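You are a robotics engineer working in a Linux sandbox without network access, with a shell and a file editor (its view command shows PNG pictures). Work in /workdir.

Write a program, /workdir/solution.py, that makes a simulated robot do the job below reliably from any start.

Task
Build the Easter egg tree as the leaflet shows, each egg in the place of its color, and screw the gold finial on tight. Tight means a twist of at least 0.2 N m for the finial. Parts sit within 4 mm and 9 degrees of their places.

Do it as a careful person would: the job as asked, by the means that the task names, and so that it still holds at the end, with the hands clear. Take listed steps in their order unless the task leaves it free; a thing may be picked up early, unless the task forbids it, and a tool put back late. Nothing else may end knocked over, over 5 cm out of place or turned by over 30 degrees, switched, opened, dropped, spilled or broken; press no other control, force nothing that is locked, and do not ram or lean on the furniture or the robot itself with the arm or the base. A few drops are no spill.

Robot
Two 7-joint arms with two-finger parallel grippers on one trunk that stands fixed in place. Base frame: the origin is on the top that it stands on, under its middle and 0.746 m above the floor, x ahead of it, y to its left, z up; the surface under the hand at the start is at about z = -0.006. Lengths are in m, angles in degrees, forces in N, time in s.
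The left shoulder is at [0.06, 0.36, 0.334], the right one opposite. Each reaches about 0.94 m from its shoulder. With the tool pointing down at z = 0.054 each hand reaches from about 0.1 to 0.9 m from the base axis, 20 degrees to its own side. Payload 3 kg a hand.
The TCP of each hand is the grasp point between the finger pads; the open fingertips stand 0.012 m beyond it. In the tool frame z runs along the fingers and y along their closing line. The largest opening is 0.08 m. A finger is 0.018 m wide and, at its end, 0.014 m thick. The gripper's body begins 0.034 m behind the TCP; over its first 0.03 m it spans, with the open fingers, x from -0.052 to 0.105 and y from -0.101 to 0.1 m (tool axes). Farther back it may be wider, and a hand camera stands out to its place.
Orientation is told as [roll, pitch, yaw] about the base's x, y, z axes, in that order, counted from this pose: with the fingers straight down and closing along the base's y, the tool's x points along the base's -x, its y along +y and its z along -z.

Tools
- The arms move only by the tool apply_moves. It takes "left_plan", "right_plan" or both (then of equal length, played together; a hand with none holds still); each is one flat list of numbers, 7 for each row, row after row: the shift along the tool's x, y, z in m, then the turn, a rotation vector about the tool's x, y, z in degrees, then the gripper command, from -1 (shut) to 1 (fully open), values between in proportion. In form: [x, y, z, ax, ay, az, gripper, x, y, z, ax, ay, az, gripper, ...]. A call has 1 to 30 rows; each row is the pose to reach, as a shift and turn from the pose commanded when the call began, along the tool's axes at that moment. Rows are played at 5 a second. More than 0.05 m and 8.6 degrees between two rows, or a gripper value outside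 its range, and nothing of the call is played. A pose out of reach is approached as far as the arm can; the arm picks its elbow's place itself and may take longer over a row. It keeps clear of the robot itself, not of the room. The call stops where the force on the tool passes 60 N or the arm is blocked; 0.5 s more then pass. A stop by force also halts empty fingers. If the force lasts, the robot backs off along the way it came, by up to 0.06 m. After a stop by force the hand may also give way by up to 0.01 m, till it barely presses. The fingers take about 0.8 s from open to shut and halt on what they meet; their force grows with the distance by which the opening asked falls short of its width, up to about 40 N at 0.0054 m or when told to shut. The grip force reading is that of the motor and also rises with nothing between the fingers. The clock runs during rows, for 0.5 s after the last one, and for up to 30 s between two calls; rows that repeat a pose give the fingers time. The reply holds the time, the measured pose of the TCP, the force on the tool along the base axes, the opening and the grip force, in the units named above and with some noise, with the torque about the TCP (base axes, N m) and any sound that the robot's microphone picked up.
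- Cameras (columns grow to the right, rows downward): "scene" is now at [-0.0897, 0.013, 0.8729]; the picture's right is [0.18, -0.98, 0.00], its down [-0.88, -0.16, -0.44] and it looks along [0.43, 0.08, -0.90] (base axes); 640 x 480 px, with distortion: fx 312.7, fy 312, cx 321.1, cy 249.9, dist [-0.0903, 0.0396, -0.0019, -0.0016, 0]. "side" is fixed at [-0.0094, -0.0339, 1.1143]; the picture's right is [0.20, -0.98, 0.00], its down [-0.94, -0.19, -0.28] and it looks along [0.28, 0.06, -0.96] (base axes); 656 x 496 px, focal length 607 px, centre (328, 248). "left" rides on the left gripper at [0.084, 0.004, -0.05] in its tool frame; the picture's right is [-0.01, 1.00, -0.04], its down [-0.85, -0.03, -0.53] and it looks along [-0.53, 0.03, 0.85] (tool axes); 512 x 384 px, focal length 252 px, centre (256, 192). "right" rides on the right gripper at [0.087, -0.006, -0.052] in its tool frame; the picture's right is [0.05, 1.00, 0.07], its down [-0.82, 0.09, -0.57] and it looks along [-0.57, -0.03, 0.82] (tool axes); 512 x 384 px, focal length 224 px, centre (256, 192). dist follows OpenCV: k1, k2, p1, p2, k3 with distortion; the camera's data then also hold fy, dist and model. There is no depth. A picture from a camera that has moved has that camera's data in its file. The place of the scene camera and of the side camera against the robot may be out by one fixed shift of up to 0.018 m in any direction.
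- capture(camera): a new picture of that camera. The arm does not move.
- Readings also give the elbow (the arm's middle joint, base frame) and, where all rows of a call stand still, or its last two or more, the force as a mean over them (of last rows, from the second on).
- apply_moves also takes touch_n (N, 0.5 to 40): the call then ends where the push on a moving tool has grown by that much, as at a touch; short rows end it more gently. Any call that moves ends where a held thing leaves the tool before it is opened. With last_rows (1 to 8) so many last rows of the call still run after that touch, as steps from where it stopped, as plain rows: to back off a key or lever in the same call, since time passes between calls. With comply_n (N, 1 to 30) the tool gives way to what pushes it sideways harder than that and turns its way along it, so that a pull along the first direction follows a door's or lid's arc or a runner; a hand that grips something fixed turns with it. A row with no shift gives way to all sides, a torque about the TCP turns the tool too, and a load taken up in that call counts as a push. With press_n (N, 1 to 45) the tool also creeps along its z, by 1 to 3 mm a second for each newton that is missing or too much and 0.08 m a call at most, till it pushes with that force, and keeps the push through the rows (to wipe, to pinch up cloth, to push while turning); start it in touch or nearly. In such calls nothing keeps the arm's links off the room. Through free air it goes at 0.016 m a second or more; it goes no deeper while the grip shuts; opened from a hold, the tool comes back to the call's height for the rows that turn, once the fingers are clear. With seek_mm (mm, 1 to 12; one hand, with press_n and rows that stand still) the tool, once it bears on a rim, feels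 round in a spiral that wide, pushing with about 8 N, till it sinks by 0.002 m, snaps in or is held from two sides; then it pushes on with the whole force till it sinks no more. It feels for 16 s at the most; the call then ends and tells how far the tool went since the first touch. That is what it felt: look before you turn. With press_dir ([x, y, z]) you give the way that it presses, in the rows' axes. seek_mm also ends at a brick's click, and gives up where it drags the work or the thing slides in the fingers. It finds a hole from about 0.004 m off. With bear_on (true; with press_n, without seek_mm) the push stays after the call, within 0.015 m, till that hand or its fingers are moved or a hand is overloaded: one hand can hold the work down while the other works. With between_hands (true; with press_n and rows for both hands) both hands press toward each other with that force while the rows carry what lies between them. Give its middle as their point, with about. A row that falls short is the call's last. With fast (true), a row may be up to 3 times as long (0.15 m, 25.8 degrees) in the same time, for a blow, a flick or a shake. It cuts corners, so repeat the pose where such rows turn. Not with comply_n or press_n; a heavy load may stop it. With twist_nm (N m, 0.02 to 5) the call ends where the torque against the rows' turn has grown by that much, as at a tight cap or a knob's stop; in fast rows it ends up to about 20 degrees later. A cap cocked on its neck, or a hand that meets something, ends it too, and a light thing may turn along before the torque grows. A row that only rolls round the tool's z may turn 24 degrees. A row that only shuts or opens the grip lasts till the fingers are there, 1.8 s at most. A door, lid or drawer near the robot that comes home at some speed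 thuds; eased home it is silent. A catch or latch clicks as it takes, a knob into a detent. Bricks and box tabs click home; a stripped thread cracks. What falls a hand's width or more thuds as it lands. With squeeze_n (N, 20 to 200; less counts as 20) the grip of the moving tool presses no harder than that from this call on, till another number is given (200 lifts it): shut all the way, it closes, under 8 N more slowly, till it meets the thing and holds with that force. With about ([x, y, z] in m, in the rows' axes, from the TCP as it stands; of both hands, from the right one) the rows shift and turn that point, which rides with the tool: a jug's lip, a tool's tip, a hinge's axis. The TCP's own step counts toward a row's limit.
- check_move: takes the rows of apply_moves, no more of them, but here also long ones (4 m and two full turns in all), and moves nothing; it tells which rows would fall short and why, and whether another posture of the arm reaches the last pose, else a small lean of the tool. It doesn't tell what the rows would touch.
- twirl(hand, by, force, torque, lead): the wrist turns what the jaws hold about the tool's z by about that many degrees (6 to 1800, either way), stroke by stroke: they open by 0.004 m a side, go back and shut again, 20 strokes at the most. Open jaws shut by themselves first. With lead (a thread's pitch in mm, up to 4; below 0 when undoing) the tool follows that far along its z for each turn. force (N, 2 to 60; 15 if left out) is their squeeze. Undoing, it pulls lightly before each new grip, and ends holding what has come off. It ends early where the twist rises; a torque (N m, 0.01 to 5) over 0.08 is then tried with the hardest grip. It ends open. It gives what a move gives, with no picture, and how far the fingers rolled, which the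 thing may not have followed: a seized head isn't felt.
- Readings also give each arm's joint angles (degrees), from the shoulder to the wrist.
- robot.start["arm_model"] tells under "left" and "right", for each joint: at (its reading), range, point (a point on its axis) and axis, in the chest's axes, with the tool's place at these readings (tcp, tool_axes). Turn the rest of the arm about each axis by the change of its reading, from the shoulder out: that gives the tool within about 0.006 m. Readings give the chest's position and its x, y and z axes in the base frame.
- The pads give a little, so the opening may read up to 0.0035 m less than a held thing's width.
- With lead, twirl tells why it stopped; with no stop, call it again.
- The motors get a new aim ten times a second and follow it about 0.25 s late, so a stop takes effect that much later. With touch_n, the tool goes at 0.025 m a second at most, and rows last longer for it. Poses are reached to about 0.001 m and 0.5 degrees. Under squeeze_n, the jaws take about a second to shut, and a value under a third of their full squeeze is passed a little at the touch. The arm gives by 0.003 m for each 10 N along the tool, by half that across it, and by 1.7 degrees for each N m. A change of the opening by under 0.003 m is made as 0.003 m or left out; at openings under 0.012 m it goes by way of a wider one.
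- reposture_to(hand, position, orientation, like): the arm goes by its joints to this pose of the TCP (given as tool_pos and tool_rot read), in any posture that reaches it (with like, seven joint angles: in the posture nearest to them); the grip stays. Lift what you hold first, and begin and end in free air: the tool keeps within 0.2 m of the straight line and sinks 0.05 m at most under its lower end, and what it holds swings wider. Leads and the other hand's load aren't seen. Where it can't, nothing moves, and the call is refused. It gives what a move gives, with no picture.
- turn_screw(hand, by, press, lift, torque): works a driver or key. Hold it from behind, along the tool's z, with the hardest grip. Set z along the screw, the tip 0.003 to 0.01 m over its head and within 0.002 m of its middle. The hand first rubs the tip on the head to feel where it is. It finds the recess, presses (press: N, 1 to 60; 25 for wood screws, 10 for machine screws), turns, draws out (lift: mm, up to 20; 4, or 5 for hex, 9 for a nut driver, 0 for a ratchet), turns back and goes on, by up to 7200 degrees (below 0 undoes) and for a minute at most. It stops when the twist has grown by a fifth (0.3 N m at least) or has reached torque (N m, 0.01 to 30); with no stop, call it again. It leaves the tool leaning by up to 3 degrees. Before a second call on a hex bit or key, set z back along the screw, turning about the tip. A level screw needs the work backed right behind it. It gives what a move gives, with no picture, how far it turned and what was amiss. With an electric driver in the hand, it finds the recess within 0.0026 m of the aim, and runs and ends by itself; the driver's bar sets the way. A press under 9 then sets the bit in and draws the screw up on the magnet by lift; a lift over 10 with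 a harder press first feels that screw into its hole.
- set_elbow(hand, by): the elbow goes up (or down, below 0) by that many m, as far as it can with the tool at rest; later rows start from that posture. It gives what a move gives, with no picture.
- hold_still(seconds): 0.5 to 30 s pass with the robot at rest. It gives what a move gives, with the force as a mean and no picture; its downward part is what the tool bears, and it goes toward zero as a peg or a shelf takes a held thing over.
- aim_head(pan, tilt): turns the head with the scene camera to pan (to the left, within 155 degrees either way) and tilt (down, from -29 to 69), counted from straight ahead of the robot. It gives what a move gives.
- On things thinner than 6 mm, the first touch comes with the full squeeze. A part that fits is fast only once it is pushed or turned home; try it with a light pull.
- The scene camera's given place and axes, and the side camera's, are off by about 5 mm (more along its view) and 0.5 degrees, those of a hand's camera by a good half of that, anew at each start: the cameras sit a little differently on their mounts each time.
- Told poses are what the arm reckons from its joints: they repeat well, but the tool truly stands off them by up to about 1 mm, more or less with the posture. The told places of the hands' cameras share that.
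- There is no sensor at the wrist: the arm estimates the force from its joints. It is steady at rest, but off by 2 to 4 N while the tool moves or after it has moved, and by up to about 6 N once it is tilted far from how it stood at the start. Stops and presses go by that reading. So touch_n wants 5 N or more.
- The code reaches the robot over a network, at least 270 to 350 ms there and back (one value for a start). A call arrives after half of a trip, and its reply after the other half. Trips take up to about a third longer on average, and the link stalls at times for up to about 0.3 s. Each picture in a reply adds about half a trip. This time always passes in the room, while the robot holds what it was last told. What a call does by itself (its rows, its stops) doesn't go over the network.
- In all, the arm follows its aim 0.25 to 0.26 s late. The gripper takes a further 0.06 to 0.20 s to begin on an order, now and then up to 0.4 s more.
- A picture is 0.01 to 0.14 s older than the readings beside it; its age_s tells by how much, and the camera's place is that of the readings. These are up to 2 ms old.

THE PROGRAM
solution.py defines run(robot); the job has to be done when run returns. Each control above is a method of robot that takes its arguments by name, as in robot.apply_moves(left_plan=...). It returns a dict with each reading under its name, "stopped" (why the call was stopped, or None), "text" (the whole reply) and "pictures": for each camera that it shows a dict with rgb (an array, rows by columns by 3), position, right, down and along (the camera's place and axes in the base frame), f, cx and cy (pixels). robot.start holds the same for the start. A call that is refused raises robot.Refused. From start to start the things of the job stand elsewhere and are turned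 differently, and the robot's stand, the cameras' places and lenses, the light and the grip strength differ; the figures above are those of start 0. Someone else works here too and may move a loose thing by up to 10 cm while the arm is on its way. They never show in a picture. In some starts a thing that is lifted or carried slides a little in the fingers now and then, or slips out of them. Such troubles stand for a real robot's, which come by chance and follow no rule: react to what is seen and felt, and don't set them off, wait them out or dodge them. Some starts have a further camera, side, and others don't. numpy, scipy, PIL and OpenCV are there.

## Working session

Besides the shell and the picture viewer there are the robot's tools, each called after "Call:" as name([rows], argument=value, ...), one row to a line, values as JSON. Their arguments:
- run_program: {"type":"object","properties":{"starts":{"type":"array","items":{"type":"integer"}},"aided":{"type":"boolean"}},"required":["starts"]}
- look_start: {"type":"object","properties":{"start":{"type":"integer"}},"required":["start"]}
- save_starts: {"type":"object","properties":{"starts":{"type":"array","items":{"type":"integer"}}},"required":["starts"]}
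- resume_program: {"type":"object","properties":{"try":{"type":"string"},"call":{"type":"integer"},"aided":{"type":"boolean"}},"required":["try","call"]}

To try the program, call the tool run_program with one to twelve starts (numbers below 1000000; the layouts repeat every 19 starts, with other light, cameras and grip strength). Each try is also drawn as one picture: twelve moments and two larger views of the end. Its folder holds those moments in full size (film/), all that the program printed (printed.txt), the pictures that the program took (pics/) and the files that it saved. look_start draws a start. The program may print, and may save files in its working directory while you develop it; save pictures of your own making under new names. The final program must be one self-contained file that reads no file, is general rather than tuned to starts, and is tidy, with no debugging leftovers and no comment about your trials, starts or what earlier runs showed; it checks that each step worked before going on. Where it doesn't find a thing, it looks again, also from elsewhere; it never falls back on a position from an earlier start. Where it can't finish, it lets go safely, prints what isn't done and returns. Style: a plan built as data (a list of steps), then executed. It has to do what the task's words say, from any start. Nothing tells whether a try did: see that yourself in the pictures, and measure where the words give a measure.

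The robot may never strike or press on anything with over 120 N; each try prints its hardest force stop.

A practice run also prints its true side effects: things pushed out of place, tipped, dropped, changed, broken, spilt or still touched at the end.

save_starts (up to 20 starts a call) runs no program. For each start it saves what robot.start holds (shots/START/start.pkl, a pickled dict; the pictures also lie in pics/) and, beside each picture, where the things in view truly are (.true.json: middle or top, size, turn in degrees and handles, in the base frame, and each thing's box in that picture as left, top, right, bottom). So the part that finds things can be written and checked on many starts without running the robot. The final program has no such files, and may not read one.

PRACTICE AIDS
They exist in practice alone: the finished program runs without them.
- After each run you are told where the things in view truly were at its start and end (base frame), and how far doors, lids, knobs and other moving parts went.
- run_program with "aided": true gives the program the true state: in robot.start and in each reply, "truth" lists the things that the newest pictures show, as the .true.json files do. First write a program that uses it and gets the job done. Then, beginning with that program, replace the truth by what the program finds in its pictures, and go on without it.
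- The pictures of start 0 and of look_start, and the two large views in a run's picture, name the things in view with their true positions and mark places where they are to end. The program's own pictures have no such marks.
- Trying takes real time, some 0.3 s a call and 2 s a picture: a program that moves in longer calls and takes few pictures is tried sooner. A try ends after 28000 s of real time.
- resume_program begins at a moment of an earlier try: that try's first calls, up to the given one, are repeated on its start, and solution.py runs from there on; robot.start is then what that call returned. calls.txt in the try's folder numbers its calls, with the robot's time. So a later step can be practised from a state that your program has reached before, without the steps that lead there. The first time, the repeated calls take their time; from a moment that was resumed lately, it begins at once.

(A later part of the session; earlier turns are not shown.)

```bash
cd /workdir && cat src/p7_hands.py
```

```text
# ---------------------------------------------------------------- choosing how to take and to put

@dataclass(eq=False)
class Goal:
    """Where a thing is to be let go, and from how far above it comes down."""
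    pose: Pose
    rise: float
    on_tree: bool = False
    rigid: bool = False  # whether a round thing has to keep its turn about its own axis
    costs: dict = field(default_factory=dict)

    def seats(self, shape, hold):
        """The tool's poses that bring a held shape here."""
        if shape.kind == "branch":
            return [self.pose @ Pose(turn(EZ, yaw)) @ hold.inv for yaw in (0, 180)]
        if self.rigid:
            return [self.pose @ hold.inv]
        yaws = range(0, 360, 15) if self.pose.z[2] > 0.9 else heading(self.pose.z) + np.array([0, 180])
        leans = (0,) if self.on_tree or angle_between(hold.z, -EZ) < 25 else (0, 8, 16)
        return [self.tool(shape, hold, tool_axes(yaw), lean) for yaw in yaws for lean in leans]

    def tool(self, shape, hold, near, lean=20):
        """The tool's pose, turned least from the axes near, that brings a held shape here. On the ground it rights itself from a lean."""
        if shape.kind == "branch" or self.rigid:
            return min(self.seats(shape, hold), key=Pose(near).angle_to)
        R = swing(near @ hold.z, self.pose.z) @ near
        if self.on_tree:
            return Pose(R, self.pose.p - R @ hold.p)
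        R = Pose(R).toward(Pose(near), lean / max(Pose(R).angle_to(Pose(near)), lean, 1)).R
        return Pose(R, self.pose.p + (shape.depth_below(R @ hold.R) - shape.depth_below(self.pose.R)) * EZ - R @ hold.p)


@dataclass
class Way:
    """Poses for the tool to go through, the last being where the fingers shut or open."""
    arm: Arm
    path: list
    opening: float
    width: float
    onward: list = field(default_factory=list)
    posture: np.ndarray = None


def grips(shape, pose, anyhow):
    """(cost, tool pose, width between the fingers) for each way of gripping a shape; anyhow adds those unfit for mounting it."""
    if shape.kind == "branch":
        radius, bar, pad = shape.peg[0], shape.radius * 1.13, shape.radius * 1.75
        spots = [(out / 0.08, out, bar) for out in np.arange(0.026, radius - 0.02, 0.007)] + [(3, radius, pad)]
        up = turn(EX, 0 if pose.z[2] > 0 else 180)
        leans = [(abs(tilt + 15) / 40, tool_axes(180, tilt)) for tilt in (0, -10, -20, -30, -40)]
        leans += [(0.5, tool_axes(0, tilt)) for tilt in (40, 50, 60) if anyhow]
        return [(cost + more + lift / 8, pose @ Pose(up @ turn(EZ, end)) @ Pose(axes, (out, 0, lift * MM)), width)
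                for cost, out, width in spots for end in (0, 180) for more, axes in leans for lift in (2, 5, 8.5)]
    width, waist = 2 * shape.radius, pose(shape.waist * EZ)
    if pose.z[2] > 0.95:
        return [(lift / 6, Pose(tool_axes(yaw, tilt), waist + lift * MM * EZ), width)
                for yaw in range(0, 360, 15) for tilt in range(-30, 61, 10) for lift in (2, 5.5)]
    found = [((lift + along) / 8, Pose(tool_axes(heading(pose.z) + yaw, tilt), waist + (lift * EZ + along * pose.z) * MM), width)
             for yaw in (0, 180) for tilt in range(-35, 61, 5) for lift in (1.5, 3.5, 5.5) for along in (0, 5)]
    for cost, skew in ((1.5, 22), (1.5, -22), (3, 45), (3, -45), (3, 68), (3, -68), (2, 90)) if anyhow else ():
        yaw = heading(pose.z) + skew
        across = pose(shape.skin) @ level(yaw + 90)
        middle = np.r_[pose(shape.skin[[across.argmin(), across.argmax()]]).mean(0)[:2], waist[2]]
        found += [(cost + lift / 8, Pose(tool_axes(yaw + flip, tilt), middle + lift * MM * EZ), np.ptp(across))
                  for flip in (0, 180) for tilt in range(-30, 61, 10) for lift in (1.5, 5.5)]
    return found


def crowding(gaps, least, ample):
    """The cost of clearances: none where they are ample, endless below the least."""
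    return np.where(gaps < least, np.inf, 2.5 * np.maximum(0, 1 - gaps / ample) ** 2).sum(-1)


class Planner:
    LEAST, AMPLE = np.array([3, 0]) * MM, np.array([22, 8]) * MM  # round the hand's body and round the fingers
    HARD = 8  # the cost from which a way counts as cramped

    def __init__(self, bench, arms, reserved=NO_BALLS):
        self.bench, self.arms, self.reserved = bench, arms, reserved

    def best_way(self, thing, options, paths, sequel=None):
        """The cheapest Way among (cost, arm, last pose, width) options.

        paths gives the (cost, path, onward poses, load) that lead to a last pose, and sequel the cost of what comes after.
        """
        around = self.bench.obstacles([thing], ground=False) + Obstacles(balls=[self.reserved])
        ground, sifted = self.bench.ground(), []
        spare = 0 if thing.state == "held" else 0.8 * MM
        least = self.LEAST + spare
        for arm, width in {(option[1], option[3]): None for option in options}:
            costs, poses = zip(*[(cost, pose) for cost, whose, pose, wide in options if whose is arm and wide == width])
            R, p = stacked(poses)
            room = np.minimum(arm.hand.body_gap(R, p, ground) - MM, arm.hand.finger_gap(R, p, ground, width + 14 * MM))
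            high = np.nonzero(room > 0.5 * MM + spare)[0]
            for extra, opening in ((0, width + 14 * MM), (0.7, width + 6.5 * MM)) if len(high) else ():
                tight = crowding(arm.hand_gaps(R[high], p[high], around, opening)[:, :2], least, self.AMPLE)
                sifted += [(costs[k] + extra + more + (sequel(arm, poses[k], width) if sequel else 0), arm, poses[k], opening, width)
                           for k, more in zip(high, tight) if np.isfinite(more)]

        def judge(arm, last, opening, width):
            for cost, path, onward, load in paths(arm, last):
                gaps = arm.hand_gaps(*stacked(densify(path + onward, 0.012)), around, opening, load)
                if (gaps[:, :2] >= least).all() and gaps[:, 2].min() >= min(gaps[-1, 2], 0) - MM:
                    found = arm.posture_for(path + onward, around + ground)
                    there = arm.hand_gaps(*stacked([last]), around, opening)[0]
                    cost += np.subtract(*crowding(np.array([gaps.min(0), there])[:, :2], least, self.AMPLE))
                    return found and (cost + found[0], Way(arm, path, opening, width, onward, found[1]))
            return None

        return cheapest([option for option in sifted if np.isfinite(option[0])], judge)

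    def to_take(self, thing, goal=None, pose=None, arms=None):
        """(cost, Way) for taking a thing so that it can be put at the goal, or None."""
        pose = pose or thing.pose

        def paths(arm, grip):
            load = placed(grip.inv @ pose, thing.shape.balls) if thing.state != "built" else NO_BALLS
            for cost, lift, away in (0, 14, -grip.z), (0.2, 14, EZ), (1, 2, unit(-grip.z * (1, 1, 0.02))):
                lifted = grip.shifted(lift * MM * EZ)
                yield cost, [lifted.shifted(0.055 * away), lifted, grip], [], load

        def cost_to_put(arm, grip, width, exact=False):
            hold = grip.inv @ pose
            along = hold.inv.p[0 if thing.kind == "branch" else 2]
            key = arm.side, round(abs(along) / 0.004), *np.round(20 * (hold.R.ravel() if goal.rigid else hold.z))
            if exact or key not in goal.costs:
                goal.costs[key] = (self.to_put(arm, thing, hold, width, goal) or (np.inf,))[0]
            return goal.costs[key]

        ways = grips(thing.shape, pose, anyhow=goal is None or goal.rigid)
        options = [(cost + 0.3 * arm.parked, arm, grip, width) for arm in arms or self.arms for cost, grip, width in ways]
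        while True:
            found = self.best_way(thing, options, paths, goal and cost_to_put)
            if not (found and goal) or np.isfinite(cost_to_put(found[1].arm, found[1].path[-1], found[1].width, exact=True)):
                return found

    def to_put(self, arm, thing, hold, width, goal):
        """(cost, Way) for putting a held thing at the goal, or None."""
        def paths(arm, seat):
            above = seat.shifted(goal.rise * EZ)
            for cost, away in (0, -seat.z), (0.5, EZ):
                looks = [above.shifted(0.05 * away + aside * seat.y) for aside in ((0.022, -0.018) if goal.on_tree else (0,))]
                yield cost, [*looks, above, seat], [seat.shifted(0.06 * away)], NO_BALLS

        options = []
        for seat in goal.seats(thing.shape, hold):
            tilt = np.degrees(np.arctan2(seat.x[2], -seat.z[2]))
            liked, allowed = {"egg": (30, 75), "bead": (0, 36), "finial": (0, 3), "branch": (-15, 40)}[thing.kind]
            if not goal.on_tree or abs(tilt - liked) < allowed:
                lean = angle_between(seat.R @ hold.z, goal.pose.z)
                options.append((abs(tilt - liked) / 25 if goal.on_tree else abs(tilt) / 60 + lean / 10, arm, seat, width))
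        return self.best_way(thing, options, paths)

    def free_spots(self, thing, count=8):
        """Places on the mat or the table with room round them, the best first."""
        bench = self.bench
        points = lattice(bench.mat, (-0.28, -0.44), (0.15, 0.44), 0.015).reshape(-1, 3)
        points[:, 2] = bench.floor(points)
        around = bench.obstacles([thing], ground=False) + Obstacles(balls=[TRUNK] + [arm.linkage.column for arm in self.arms])
        flat = np.ptp(bench.floor(points[:, None] + 0.03 * circle(8)), axis=1) == 0
        points = points[flat & (around.gap(points + 0.008 * EZ) > 0.022) & (length(points - bench.stand.pose.p) > 0.2)]
        cost = (length(points - thing.pose.p) + 2 * np.abs(points[:, 1]) + 40 * (bench.mat.p[2] - points[:, 2])
                - 30 * np.minimum(around.gap(points + 0.05 * EZ), 0.08))
        points, chosen = points[np.argsort(cost)], []
        while len(points) and len(chosen) < count:
            chosen.append(points[0])
            points = points[length(points - points[0]) > 0.07]
        return chosen

    def to_set_aside(self, thing, goal=None):
        """A Way to take a thing and a Goal on free ground, from where it is easier to bring to the goal; or None."""
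        def standing_up():
            for spot in spots:
                standing = resting(thing.shape, spot, np.eye(3))
                if self.to_take(thing, goal, standing.pose) and (found := self.to_take(thing, standing)):
                    yield *found, standing

        def as_it_lies():
            for spot, yaw in itertools.product(spots[:4], range(0, 360, 60)):
                lying = resting(thing.shape, spot, turn(EZ, yaw) @ thing.pose.R, rigid=True)
                later = self.to_take(thing, resting(thing.shape, spot, np.eye(3)), lying.pose)
                if later and later[0] < self.HARD and (found := self.to_take(thing, lying)):
                    yield found[0] + 2, found[1], lying

        spots = self.free_spots(thing)
        choices = list(itertools.islice(standing_up(), 1))
        if not thing.upright and not (choices and choices[0][0] < self.HARD):
            choices += itertools.islice(as_it_lies(), 1)
        return min(choices, key=lambda choice: choice[0])[1:] if choices else None


def resting(shape, spot, R, rigid=False):
    return Goal(Pose(R, spot + shape.depth_below(R) * EZ), 14 * MM, rigid=rigid)


# ---------------------------------------------------------------- taking and putting

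class Handler:
    """Moves one thing at a time, and knows how to get the hand clear at any moment."""

    SQUEEZE = {"branch": 40, "bead": 30, "egg": 30, "finial": 30}
    NUDGES = np.vstack([np.zeros((2, 3)), 1.3 * MM * circle(5), 2.4 * MM * circle(7)])

    def __init__(self, eyes, planner):
        self.eyes, self.finder, self.planner = eyes, eyes.finder, planner
        self.arm = self.thing = self.hold = self.width = self.lay = None
        self.way_out = []

    def follow(self, arm, thing, path):
        """Looks at the thing that is to be taken, and carries the path over to where it is seen."""
        before, picture = thing.pose, self.eyes.capture(arm)
        self.finder.check_neighbours(thing, picture)
        if not self.finder.look_again(thing, picture) or length(thing.pose.p - before.p) > 7 * MM:
            raise Trouble(f"the {thing.name} is not where it was")
        if self.eyes.bench.having("lost"):
            raise Trouble("something nearby is not where it was")
        axis = 0 if thing.kind == "branch" else 2
        yaw = heading(thing.pose.R[:, axis]) - heading(before.R[:, axis]) if abs(before.R[2, axis]) < 0.9 else 0
        return [pose.turned_about(before.p, turn(EZ, yaw)).shifted(thing.pose.p - before.p) for pose in path]

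    def take(self, thing, way):
        self.arm = arm = way.arm
        arm.open_to(way.opening)
        arm.travel(way.posture)
        path = self.follow(arm, thing, way.path)
        for k in 1, 2:
            self.way_out = path[:k][::-1]
            if arm.feel(path[k], touch=8) and length(arm.tool.p - path[2].p) > 2 * MM:
                thing.state = "lost"
                raise Trouble(f"the hand met something on its way to the {thing.name}")
        path = self.follow(arm, thing, path)
        arm.trim(path[2])
        arm.shut(self.SQUEEZE[thing.kind])
        if not -5 * MM < arm.width - way.width < 2.5 * MM:
            thing.state = "lost"
            arm.open_to(way.opening)
            raise Trouble(f"the fingers did not close on the {thing.name}")
        hold = arm.tool.inv @ thing.pose
        axis = hold.x if thing.kind == "branch" else hold.z
        if abs(axis[1]) < 0.2:
            squared = Pose(swing(axis, axis * (1, 0, 1))) @ hold
            hold = Pose(squared.R, squared.p * (1, 0, 1))
        self.thing, self.width, self.lay, thing.state = thing, way.width, thing.pose, "held"
        self.set_hold(hold)
        self.withdraw()

    def set_hold(self, hold):
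        self.hold, self.arm.load = hold, placed(hold, self.thing.shape.balls)

    def withdraw(self):
        poses, self.way_out = self.way_out, []
        if poses:
            self.arm.move(*poses, step=0.014)

    def look_past_load(self):
        """A picture, after measuring in it how the held thing sits now."""
        arm, thing = self.arm, self.thing
        picture = self.eyes.capture(arm)
        thing.pose = arm.tool @ self.hold
        if not self.finder.in_hand(thing, picture, arm.tool):
            print(f"The {thing.name} is hard to make out in the hand.")
        self.set_hold(arm.tool.inv @ thing.pose)
        return picture

    def approach(self, goal, sight):
        """Brings the held thing near the goal, which sight corrects from the pictures. Gives the Way and the true seat."""
        arm, thing = self.arm, self.thing
        for _ in range(4):
            found = self.planner.to_put(arm, thing, self.hold, self.width, goal)
            if not found:
                break
            way, pictures = found[1], []
            arm.travel(way.posture)
            for k, pose in enumerate(way.path[:-2]):
                if k:
                    arm.move(pose)
                pictures.append(self.look_past_load())
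            if sight:
                goal.pose = sight(pictures)
            seat = goal.tool(thing.shape, self.hold, way.path[-1].R)
            if seat.angle_to(way.path[-1]) < 4 and length(seat.p - way.path[-1].p) < 4 * MM:
                return way, seat
        raise Trouble(f"the {thing.name} cannot be put down as it sits in the hand")

    def lower(self, goal, sight=None, slack=3 * MM, tries=1):
        """Lowers the held thing till it bears, at most slack above the goal. Gives the Way."""
        arm = self.arm
        for nudge in self.NUDGES[:tries]:
            way, seat = self.approach(goal, sight)
            above = seat.shifted(nudge + goal.rise * EZ)
            self.way_out = [above, way.path[-3]]
            arm.move(above.shifted(5 * MM * EZ), above, step=0.014)
            arm.trim(above)
            arm.feel(arm.aim.shifted(-(goal.rise + 2 * MM) * EZ), touch=8 if self.thing.kind == "branch" else 6,
                     step=0.005 if goal.rise > 0.03 else 0.002)
            self.thing.pose = arm.tool @ self.hold
            if arm.tool.p[2] - seat.p[2] < slack:
                return way
            self.withdraw()
        raise Trouble(f"the {self.thing.name} does not go down to its place")

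    def let_go(self, way, state):
        arm, thing = self.arm, self.thing
        self.thing, thing.state, arm.load = None, state, NO_BALLS
        self.way_out = [arm.aim.shifted(way.onward[0].p - way.path[-1].p)]
        arm.open_to(way.opening)
        self.withdraw()

    def put_down(self, goal):
        """Sets the held thing on the ground, and sees how it has come to rest."""
        thing = self.thing
        self.let_go(self.lower(goal, slack=6 * MM), "lost")
        picture = self.eyes.capture(self.arm)
        found = self.finder.recognise(thing.shape, goal.pose(thing.shape.waist * EZ), [picture], thing.colour) \
            if thing.kind != "branch" else self.finder.fit(thing, [picture], leeway(3, 3))
        if found.support > 0.5:
            thing.pose, thing.state = found.pose, "loose"
        self.eyes.search()

    def set_aside(self, thing, goal=None):
        """Moves a thing to where it is easier to take, or else one of the things that hem it in."""
        near = [other for other in self.eyes.bench.having("loose")
                if other is not thing and other.kind != "branch" and length(other.pose.p - thing.pose.p) < 0.12 + thing.shape.reach]
        for moved in [thing, *sorted(near, key=lambda other: length(other.pose.p - thing.pose.p))]:
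            found = self.planner.to_take(moved) and self.planner.to_set_aside(moved, goal if moved is thing else None)
            if found:
                self.take(moved, found[0])
                return self.put_down(found[1])
        raise Trouble(f"the {thing.name} is out of the hands' reach")

    def fetch(self, things, goal):
        """Takes whichever of these things is easiest to bring to the goal, moving it first if need be."""
        for _ in range(6):
            loose = [thing for thing in things if thing.state == "loose"]
            ways = [(*found, thing) for thing in loose if (found := self.planner.to_take(thing, goal))]
            if ways:
                _, way, thing = min(ways, key=lambda entry: entry[0])
                return self.take(thing, way)
            if not loose:
                raise Trouble("the part for it is not to be found")
            self.set_aside(min(loose, key=lambda thing: (self.planner.to_take(thing) or (99,))[0] - 2 * thing.upright), goal)
        raise Trouble("the part does not come to stand so that it can be taken")

    def get_clear(self):
        """Backs the hand out from wherever it is, and sets down what it still holds."""
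        thing = self.thing
        try:
            self.withdraw()
            if thing and len(self.arm.load):
                self.put_down(self.nearest_rest())
        finally:
            if self.thing and not len(self.arm.load):
                self.thing, thing.state, thing.pose = None, "lost", self.arm.tool @ self.hold

    def nearest_rest(self):
        """A Goal on free ground for the held thing: standing, or else as it lay, or else as it hangs under the hand."""
        thing, spots = self.thing, self.planner.free_spots(self.thing)
        goals = [resting(thing.shape, spot, np.eye(3)) for spot in spots]
        goals += [resting(thing.shape, spot, turn(EZ, yaw) @ R, rigid=True)
                  for R in (self.lay.R, DOWN @ self.hold.R) for spot in spots for yaw in range(0, 360, 90)]
        for goal in goals:
            room = self.eyes.bench.obstacles(ground=False).gap(goal.pose(thing.shape.balls[:, :3])) - thing.shape.balls[:, 3]
            if room.min() > 3 * MM and self.planner.to_put(self.arm, thing, self.hold, self.width, goal):
                return goal
        raise Trouble(f"there is no room to set the {thing.name} down")


class Screwing:
    """Turns a finial that the hand holds on its stud, stroke by stroke."""

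    LEAD = 1.25 * MM / 360
    TIGHT = 0.4  # N m; twice what is asked, since the readings are rough
    FEWEST, MOST = 2.5 * 360, 8 * 360  # degrees after which a well started thread comes tight
    PULL = 16  # degrees

    def __init__(self, arm, centre):
        self.arm, self.centre, self.height, self.width = arm, centre, arm.tool.p[2], arm.width
        self.turned = 0.0

    def grip_again(self, sense, room):
        """Shuts the fingers, after rolling them back if the wrist has less room than that."""
        arm = self.arm
        sunk = np.clip(self.turned * self.LEAD, 0, 7 * MM)
        centred = Pose(swing(arm.aim.z, -EZ) @ arm.aim.R, (*self.centre[:2], self.height - sunk))
        if length(centred.p - arm.aim.p) > 0.3 * MM or centred.angle_to(arm.aim) > 0.3:
            arm.play([centred])
        if arm.roll_room(sense) < room:
            arm.roll(self.centre, -sense * arm.roll_room(-sense))
        arm.shut(200)
        if abs(arm.width - self.width) > 3 * MM:
            raise Trouble("the finial has left the stud")

    def stroke(self, degrees, pace=20.0, **options):
        self.turned += self.arm.roll(self.centre, degrees, degrees * self.LEAD, pace, **options)

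    def release(self):
        """Opens the fingers, and gives the twist that they bore."""
        bearing = self.arm.twist()
        self.arm.open_to(self.width + 12 * MM)
        return bearing - self.arm.twist()

    def tighten(self):
        """Tells whether the finial has run down its thread and come tight. The fingers end open.

        While it runs freely it is spun. Each stroke ends in a slow pull, whose twist is measured at rest.
        """
        twists = [0.0]
        while len(twists) < 30 and self.turned < self.MOST:
            if len(twists) > 1:
                self.grip_again(1, self.PULL if twists[-1] > 0.15 else 120)
            if twists[-1] <= 0.15:
                self.stroke(self.arm.roll_room(1), twist_nm=0.3)
            self.stroke(self.PULL, pace=4)
            twists.append(self.release())
            if twists[-2] > 0.15 and twists[-1] > self.TIGHT or min(twists[-6:]) > 0.6 * self.TIGHT:
                print(f"The finial takes {twists[-1]:.2f} N m after {self.turned / 360:.1f} turns.")
                return self.turned > self.FEWEST
        return False

    def undo(self):
        """Turns the finial off its thread again. The fingers end shut on it."""
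        self.turned = min(self.turned, 6 * 360)
        while self.turned > -90:
            self.release()
            self.grip_again(-1, 120)
            self.stroke(-self.arm.roll_room(-1))
```

```bash
cd /workdir && cat src/p8_job.py; cat dev/build.sh; ls dev
```

```text
# ---------------------------------------------------------------- building the tree

@dataclass(eq=False)
class Step:
    """One entry of the plan: the action, the parts that would do, and their seat on the stand or on an earlier step's part."""
    text: str
    action: object
    parts: list = field(default_factory=list)
    seat: Pose = None
    on: "Step" = None
    thing: Thing = None
    done: bool = False


class Builder:
    TRIES = 6

    def __init__(self, robot):
        self.robot = robot
        self.arms = [Arm(robot, side) for side in SIDES]
        self.arms[0].other, self.arms[1].other = self.arms[::-1]
        self.eyes = Eyes(robot, self.arms)
        self.bench = self.finder = self.planner = self.handler = None
        self.plan = []

    def prepare(self):
        """Surveys the bench, reads the leaflet and draws up the plan."""
        pictures = self.eyes.survey()
        self.bench, self.finder = self.eyes.bench, self.eyes.finder
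        self.plan = make_plan(self.bench.kit, self.eyes.read_leaflet(pictures))
        self.bench.things = list(dict.fromkeys(thing for step in self.plan for thing in step.parts))
        self.finder.find_lost(pictures)
        self.eyes.search()
        self.planner = Planner(self.bench, self.arms)
        self.handler = Handler(self.eyes, self.planner)

    def carry_out(self):
        for step in self.plan:
            if not self.attempt(step) and step.action not in (Builder.clear_ground, Builder.set_egg):
                break

    def attempt(self, step):
        for _ in range(self.TRIES):
            try:
                self.handler.get_clear()
                if not (step.thing and step.thing.state == "lost" and step.action is not Builder.screw_on and self.confirm(step)):
                    self.eyes.search()
                    step.action(self, step)
                step.done = True
            except Trouble as trouble:
                print(f"To {step.text}: {trouble}.")
            if step.done:
                break
        return step.done

    def finish(self):
        """Lets go, brings the hands clear and tells what is not done."""
        chores = [self.handler.get_clear] if self.handler else []
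        for chore in chores + [arm.park for arm in self.arms]:
            try:
                chore()
            except Trouble as trouble:
                print(f"To come clear: {trouble}.")
        undone = [step.text for step in self.plan if not step.done] if self.plan else ["build the tree"]
        print("Not done: " + "; ".join(undone) if undone else "The tree is built and its finial is tight.")

    # -- where things belong, and whether they are there

    def place(self, step):
        """Where a step's part belongs, as the tree stands now."""
        place = self.bench.stand.pose @ step.seat
        if step.on and step.on.thing.kind == "branch":
            branch = step.on.thing
            pegs = branch.pose([branch.shape.peg, branch.shape.peg * (-1, 1, 1)])
            place.p = min(pegs, key=lambda peg: length(peg - place.p)) + step.parts[0].shape.foot * EZ
        return place

    def sight_post(self, pictures):
        """Corrects the tree's place by its highest round part."""
        stand = self.bench.stand
        beads = [thing for thing in self.bench.having("built") if thing.kind == "bead"]
        mark = max(beads, key=lambda bead: bead.pose.p[2]) if len(beads) > 1 else stand
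        found = self.finder.fit(mark, pictures, leeway((2, 2, 0.6), 0))
        if found.support < Finder.SURE and mark is not stand:
            mark, found = stand, self.finder.fit(stand, pictures, leeway((2, 2, 0.6), 0))
        if found.support > Finder.SURE:
            self.bench.move_tree(stand.pose.shifted(found.pose.p - mark.pose.p))
        return found.support > Finder.SURE

    def sight_branch(self, branch, pictures, degrees=1.5):
        found = self.finder.fit(branch, pictures, leeway((1.2, 1.2, 0.8), (0.4, 0.4, degrees)))
        if found.support > Finder.SURE:
            branch.pose = found.pose
        return found.support > Finder.SURE

    def measure_tree(self):
        """Looks at the tree from several sides, and measures where it stands and how it is turned. Gives the pictures."""
        stand, arm = self.bench.stand, min(self.arms, key=lambda arm: arm.parked)
        pictures = self.eyes.round_tree(arm, 0.11, 0.27, 50, (90, 40, -20))
        found = max((self.finder.fit(stand, pictures, leeway((6, 6, 0.5), 0), stand.pose.shifted(shift))
                     for shift in [0 * EZ, *circle(6) * 0.02]), key=Fit.evidence)
        if found.support > Finder.SURE:
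            self.bench.move_tree(found.pose)
        branches = [thing for thing in self.bench.having("built") if thing.kind == "branch"]
        if branches:
            lowest = branches[0]
            found = max((self.finder.fit(lowest, pictures, leeway(1, (0.3, 0.3, 3)), lowest.pose @ Pose(turn(EZ, yaw)))
                         for yaw in range(-48, 49, 8)), key=Fit.evidence)
            yaw = wrap(heading(found.pose.x) - heading(lowest.pose.x))
            if found.support > Finder.SURE:
                self.bench.move_tree(stand.pose @ Pose(turn(EZ, yaw)))
        for branch in branches:
            self.sight_branch(branch, pictures, 4)
        return pictures

    def sits(self, step, pictures):
        """Whether the pictures show a step's part in its place; None if they do not show enough of that place."""
        thing, place = step.thing, self.place(step)
        found = self.finder.fit(thing, pictures, leeway((1.5, 1.5, 2), (1.5, 1.5, 3) if thing.kind == "branch" else (2, 2, 0)), place)
        if found.count < 25:
            return None
        if found.support < Finder.SURE or length(found.pose.p - place.p) > 3.5 * MM or found.pose.angle_to(place) > 8:
            return False
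        yaw = wrap(heading(found.pose.x) - heading(place.x))
        thing.pose, thing.state = place @ Pose(turn(EZ, yaw)), "built"
        return True

    def confirm(self, step, pictures=()):
        """Whether a step's part is in its place, by these pictures or else by more. If not, the part is lost."""
        if not (self.sits(step, pictures) or self.sits(step, self.measure_tree())):
            step.thing.state = "lost"
        return step.thing.state == "built"

    # -- the actions

    def clear_ground(self, _):
        """Moves away what the growing tree would cover or put out of reach."""
        tree = np.vstack([placed(self.bench.stand.pose @ step.seat, step.parts[0].shape.balls) for step in self.plan if step.seat])
        shade = Obstacles(balls=[tree * (1, 1, 0, 1)])
        for thing in self.bench.things:
            if thing.kind != "branch" and thing.state == "loose":
                now, later = ((Planner(self.bench, self.arms, balls).to_take(thing) or (99,))[0] for balls in (NO_BALLS, tree))
                if later > max(3, now + 1) or shade.gap(thing.pose.p[None] * (1, 1, 0))[0] < 0.04:
                    self.handler.set_aside(thing)

    def mount(self, step, goal, sight, slack):
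        self.handler.fetch(step.parts, goal)
        step.thing = self.handler.thing
        return self.handler.lower(goal, sight, slack, tries=7)

    def leave(self, step, way):
        self.handler.let_go(way, "lost")
        step.thing.pose, step.thing.state = self.place(step), "built"
        if not self.confirm(step, [self.eyes.capture(way.arm)]):
            raise Trouble(f"the {step.thing.name} is not seen in its place")

    def over_post(self, step, height):
        """A Goal on the post at this height, and a sight for it."""
        def sight(pictures):
            self.sight_post(pictures)
            return self.bench.stand.pose @ Pose(step.seat.R, height * EZ)

        rise = self.bench.kit.stand.top + step.parts[0].shape.foot + 5 * MM - height
        return Goal(sight([]), rise, on_tree=True), sight

    def thread_branch(self, step):
        self.leave(step, self.mount(step, *self.over_post(step, step.seat.p[2]), slack=4 * MM))

    def thread_bead(self, step):
        """The bead is led down the post as far as the hand's palm allows, and slides the rest."""
        height = max(step.seat.p[2], self.bench.kit.stand.top - 28 * MM)
        self.leave(step, self.mount(step, *self.over_post(step, height), slack=5 * MM))

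    def set_egg(self, step):
        def sight(pictures):
            if not self.sight_branch(step.on.thing, pictures):
                print("The peg is hard to make out.")
            return self.place(step)

        goal = Goal(self.place(step), Kit.PEG * self.bench.kit.mm + 4 * MM, on_tree=True)
        self.leave(step, self.mount(step, goal, sight, slack=3 * MM))

    def screw_on(self, step):
        """A finial that does not come tight as it should is taken off again, to be started anew."""
        goal, sight = self.over_post(step, step.seat.p[2] + 6 * self.bench.kit.mm)
        way = self.mount(step, goal, sight, slack=3 * MM)
        screwing, staying_on = Screwing(way.arm, step.thing.pose.p), False
        try:
            with self.tree_held(way.arm.other):
                staying_on = True
                step.done = screwing.tighten()
                if not step.done:
                    screwing.undo()
                    staying_on = False
                    raise Trouble("the finial does not run down its thread")
        finally:
            if staying_on:
                step.thing.pose = self.place(step)
                self.handler.let_go(way, "built" if step.done else "lost")
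        self.measure_tree()

    @contextmanager
    def tree_held(self, arm):
        """Holds the tree by the end of a low branch, so that it does not turn with the finial."""
        turner, load = arm.other, arm.other.load
        turner.staying, turner.load = True, np.vstack([ball_ring(0.085, z, 0.032, 18) for z in (-0.062, -0.12)])
        try:
            branches = [thing for thing in self.bench.having("built") if thing.kind == "branch"][:2]
            ways = [(*found, branch) for branch in branches if (found := self.planner.to_take(branch, arms=[arm]))]
            if not ways:
                raise Trouble("the other hand cannot reach the tree to hold it")
            _, way, branch = min(ways, key=lambda entry: entry[0])
            arm.open_to(way.opening)
            arm.travel(way.posture)
            before = branch.pose
            self.sight_branch(branch, [self.eyes.capture(arm)], 2)
            path = [branch.pose @ before.inv @ pose for pose in way.path]
            try:
                if arm.feel(path[1], touch=8) or arm.feel(path[2], touch=8):
                    raise Trouble("the other hand met something on its way to the tree")
                arm.trim(path[2])
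                arm.shut(30)
                if abs(arm.width - way.width) > 5 * MM:
                    raise Trouble("the other hand did not close on the branch")
                yield
            finally:
                arm.open_to(way.opening)
                arm.move(path[1], path[0], step=0.014)
        finally:
            turner.staying, turner.load = False, load

    def inspect(self, _):
        """A last look at every part; an egg that is not in its place is set again."""
        pictures = self.measure_tree()
        for step in self.plan:
            if step.done and step.thing and self.sits(step, pictures) is False and not self.confirm(step):
                step.done = False
                if step.action is Builder.set_egg:
                    self.attempt(step)


def make_plan(kit, layout):
    """The steps in the leaflet's order. The layout gives each branch's heading on the sheet and its eggs' colours."""
    def seat(height, yaw=0.0, out=0.0):
        return Pose(turn(EZ, yaw), (height * EZ + out * level(yaw)) * kit.mm)

    beads = [Thing("bead", kit.bead, WOOD) for _ in layout]
    eggs = [Thing(colour_name(colour) + " egg", kit.egg, colour) for _, colours in layout for colour in colours]
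    frame, trimming = [], []
    for tier, (size, shape, (drawn, colours)) in enumerate(zip(("longest", "long", "short", "shortest"), kit.branches, layout)):
        yaw, top = drawn - 90, Kit.COLLAR + tier * Kit.PITCH + Kit.BAR
        branch = Step(f"thread on the {size} branch", Builder.thread_branch, [Thing(size + " branch", shape, WHITE)],
                      seat(top - Kit.BAR / 2, yaw))
        frame += [branch, Step(f"thread a bead on the {size} branch", Builder.thread_bead, beads, seat(top + kit.bead.foot / kit.mm))]
        for end, colour in zip((0, 180), colours):
            trimming.append(Step(f"set the {colour_name(colour)} egg on the {size} branch", Builder.set_egg,
                                 [egg for egg in eggs if hue_gap(egg.colour, colour) < 20],
                                 seat(top + kit.egg.foot / kit.mm, yaw + end, Kit.PEG_RADII[tier]), on=branch))
    finial = Step("screw the finial on tight", Builder.screw_on, [Thing("finial", kit.finial, GOLD)],
                  seat(Kit.COLLAR + len(layout) * Kit.PITCH + kit.finial.foot / kit.mm))
    return [Step("clear the ground round the stand", Builder.clear_ground), *frame, finial, *trimming,
            Step("look the tree over", Builder.inspect)]


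def run(robot):
    builder = Builder(robot)
    try:
        builder.prepare()
        builder.carry_out()
    except Trouble as trouble:
        print(f"Cannot go on: {trouble}.")
    builder.finish()
#!/bin/sh
cd /workdir
join() { for f in "$@"; do cat $f; done; }
python - "$@" <<'P'
import glob,sys,re
text='\n\n\n'.join(open(f).read().strip('\n') for f in sorted(glob.glob('src/p*.py')))+'\n'
if len(sys.argv)>1:
    text+=open('dev/spy.py').read()+open('dev/debug.py').read()
    if len(sys.argv)>2: text=text.replace('RESUME=None','RESUME=%r'%('/workdir/'+sys.argv[2]))
open('solution.py','w').write(text); compile(text,'solution.py','exec'); print(len(text.split('\n')),'lines')
P
base0.py
build.sh
cal0.pkl
cal0.py
collect.py
debug.py
dims.py
dur.py
ed.py
exp1.py
exp2.py
exp3.py
exp4.py
exp5.py
exp6.py
exp7.py
exp8.py
explib.py
f2.py
fake.py
lg.sh
mont.py
off.py
reach.py
spy.py
st.py
sum.sh
t1.py
t2.py
t3.py
t4.py
t5.py
t6.py
t7.py
tw.sh
util.py
```

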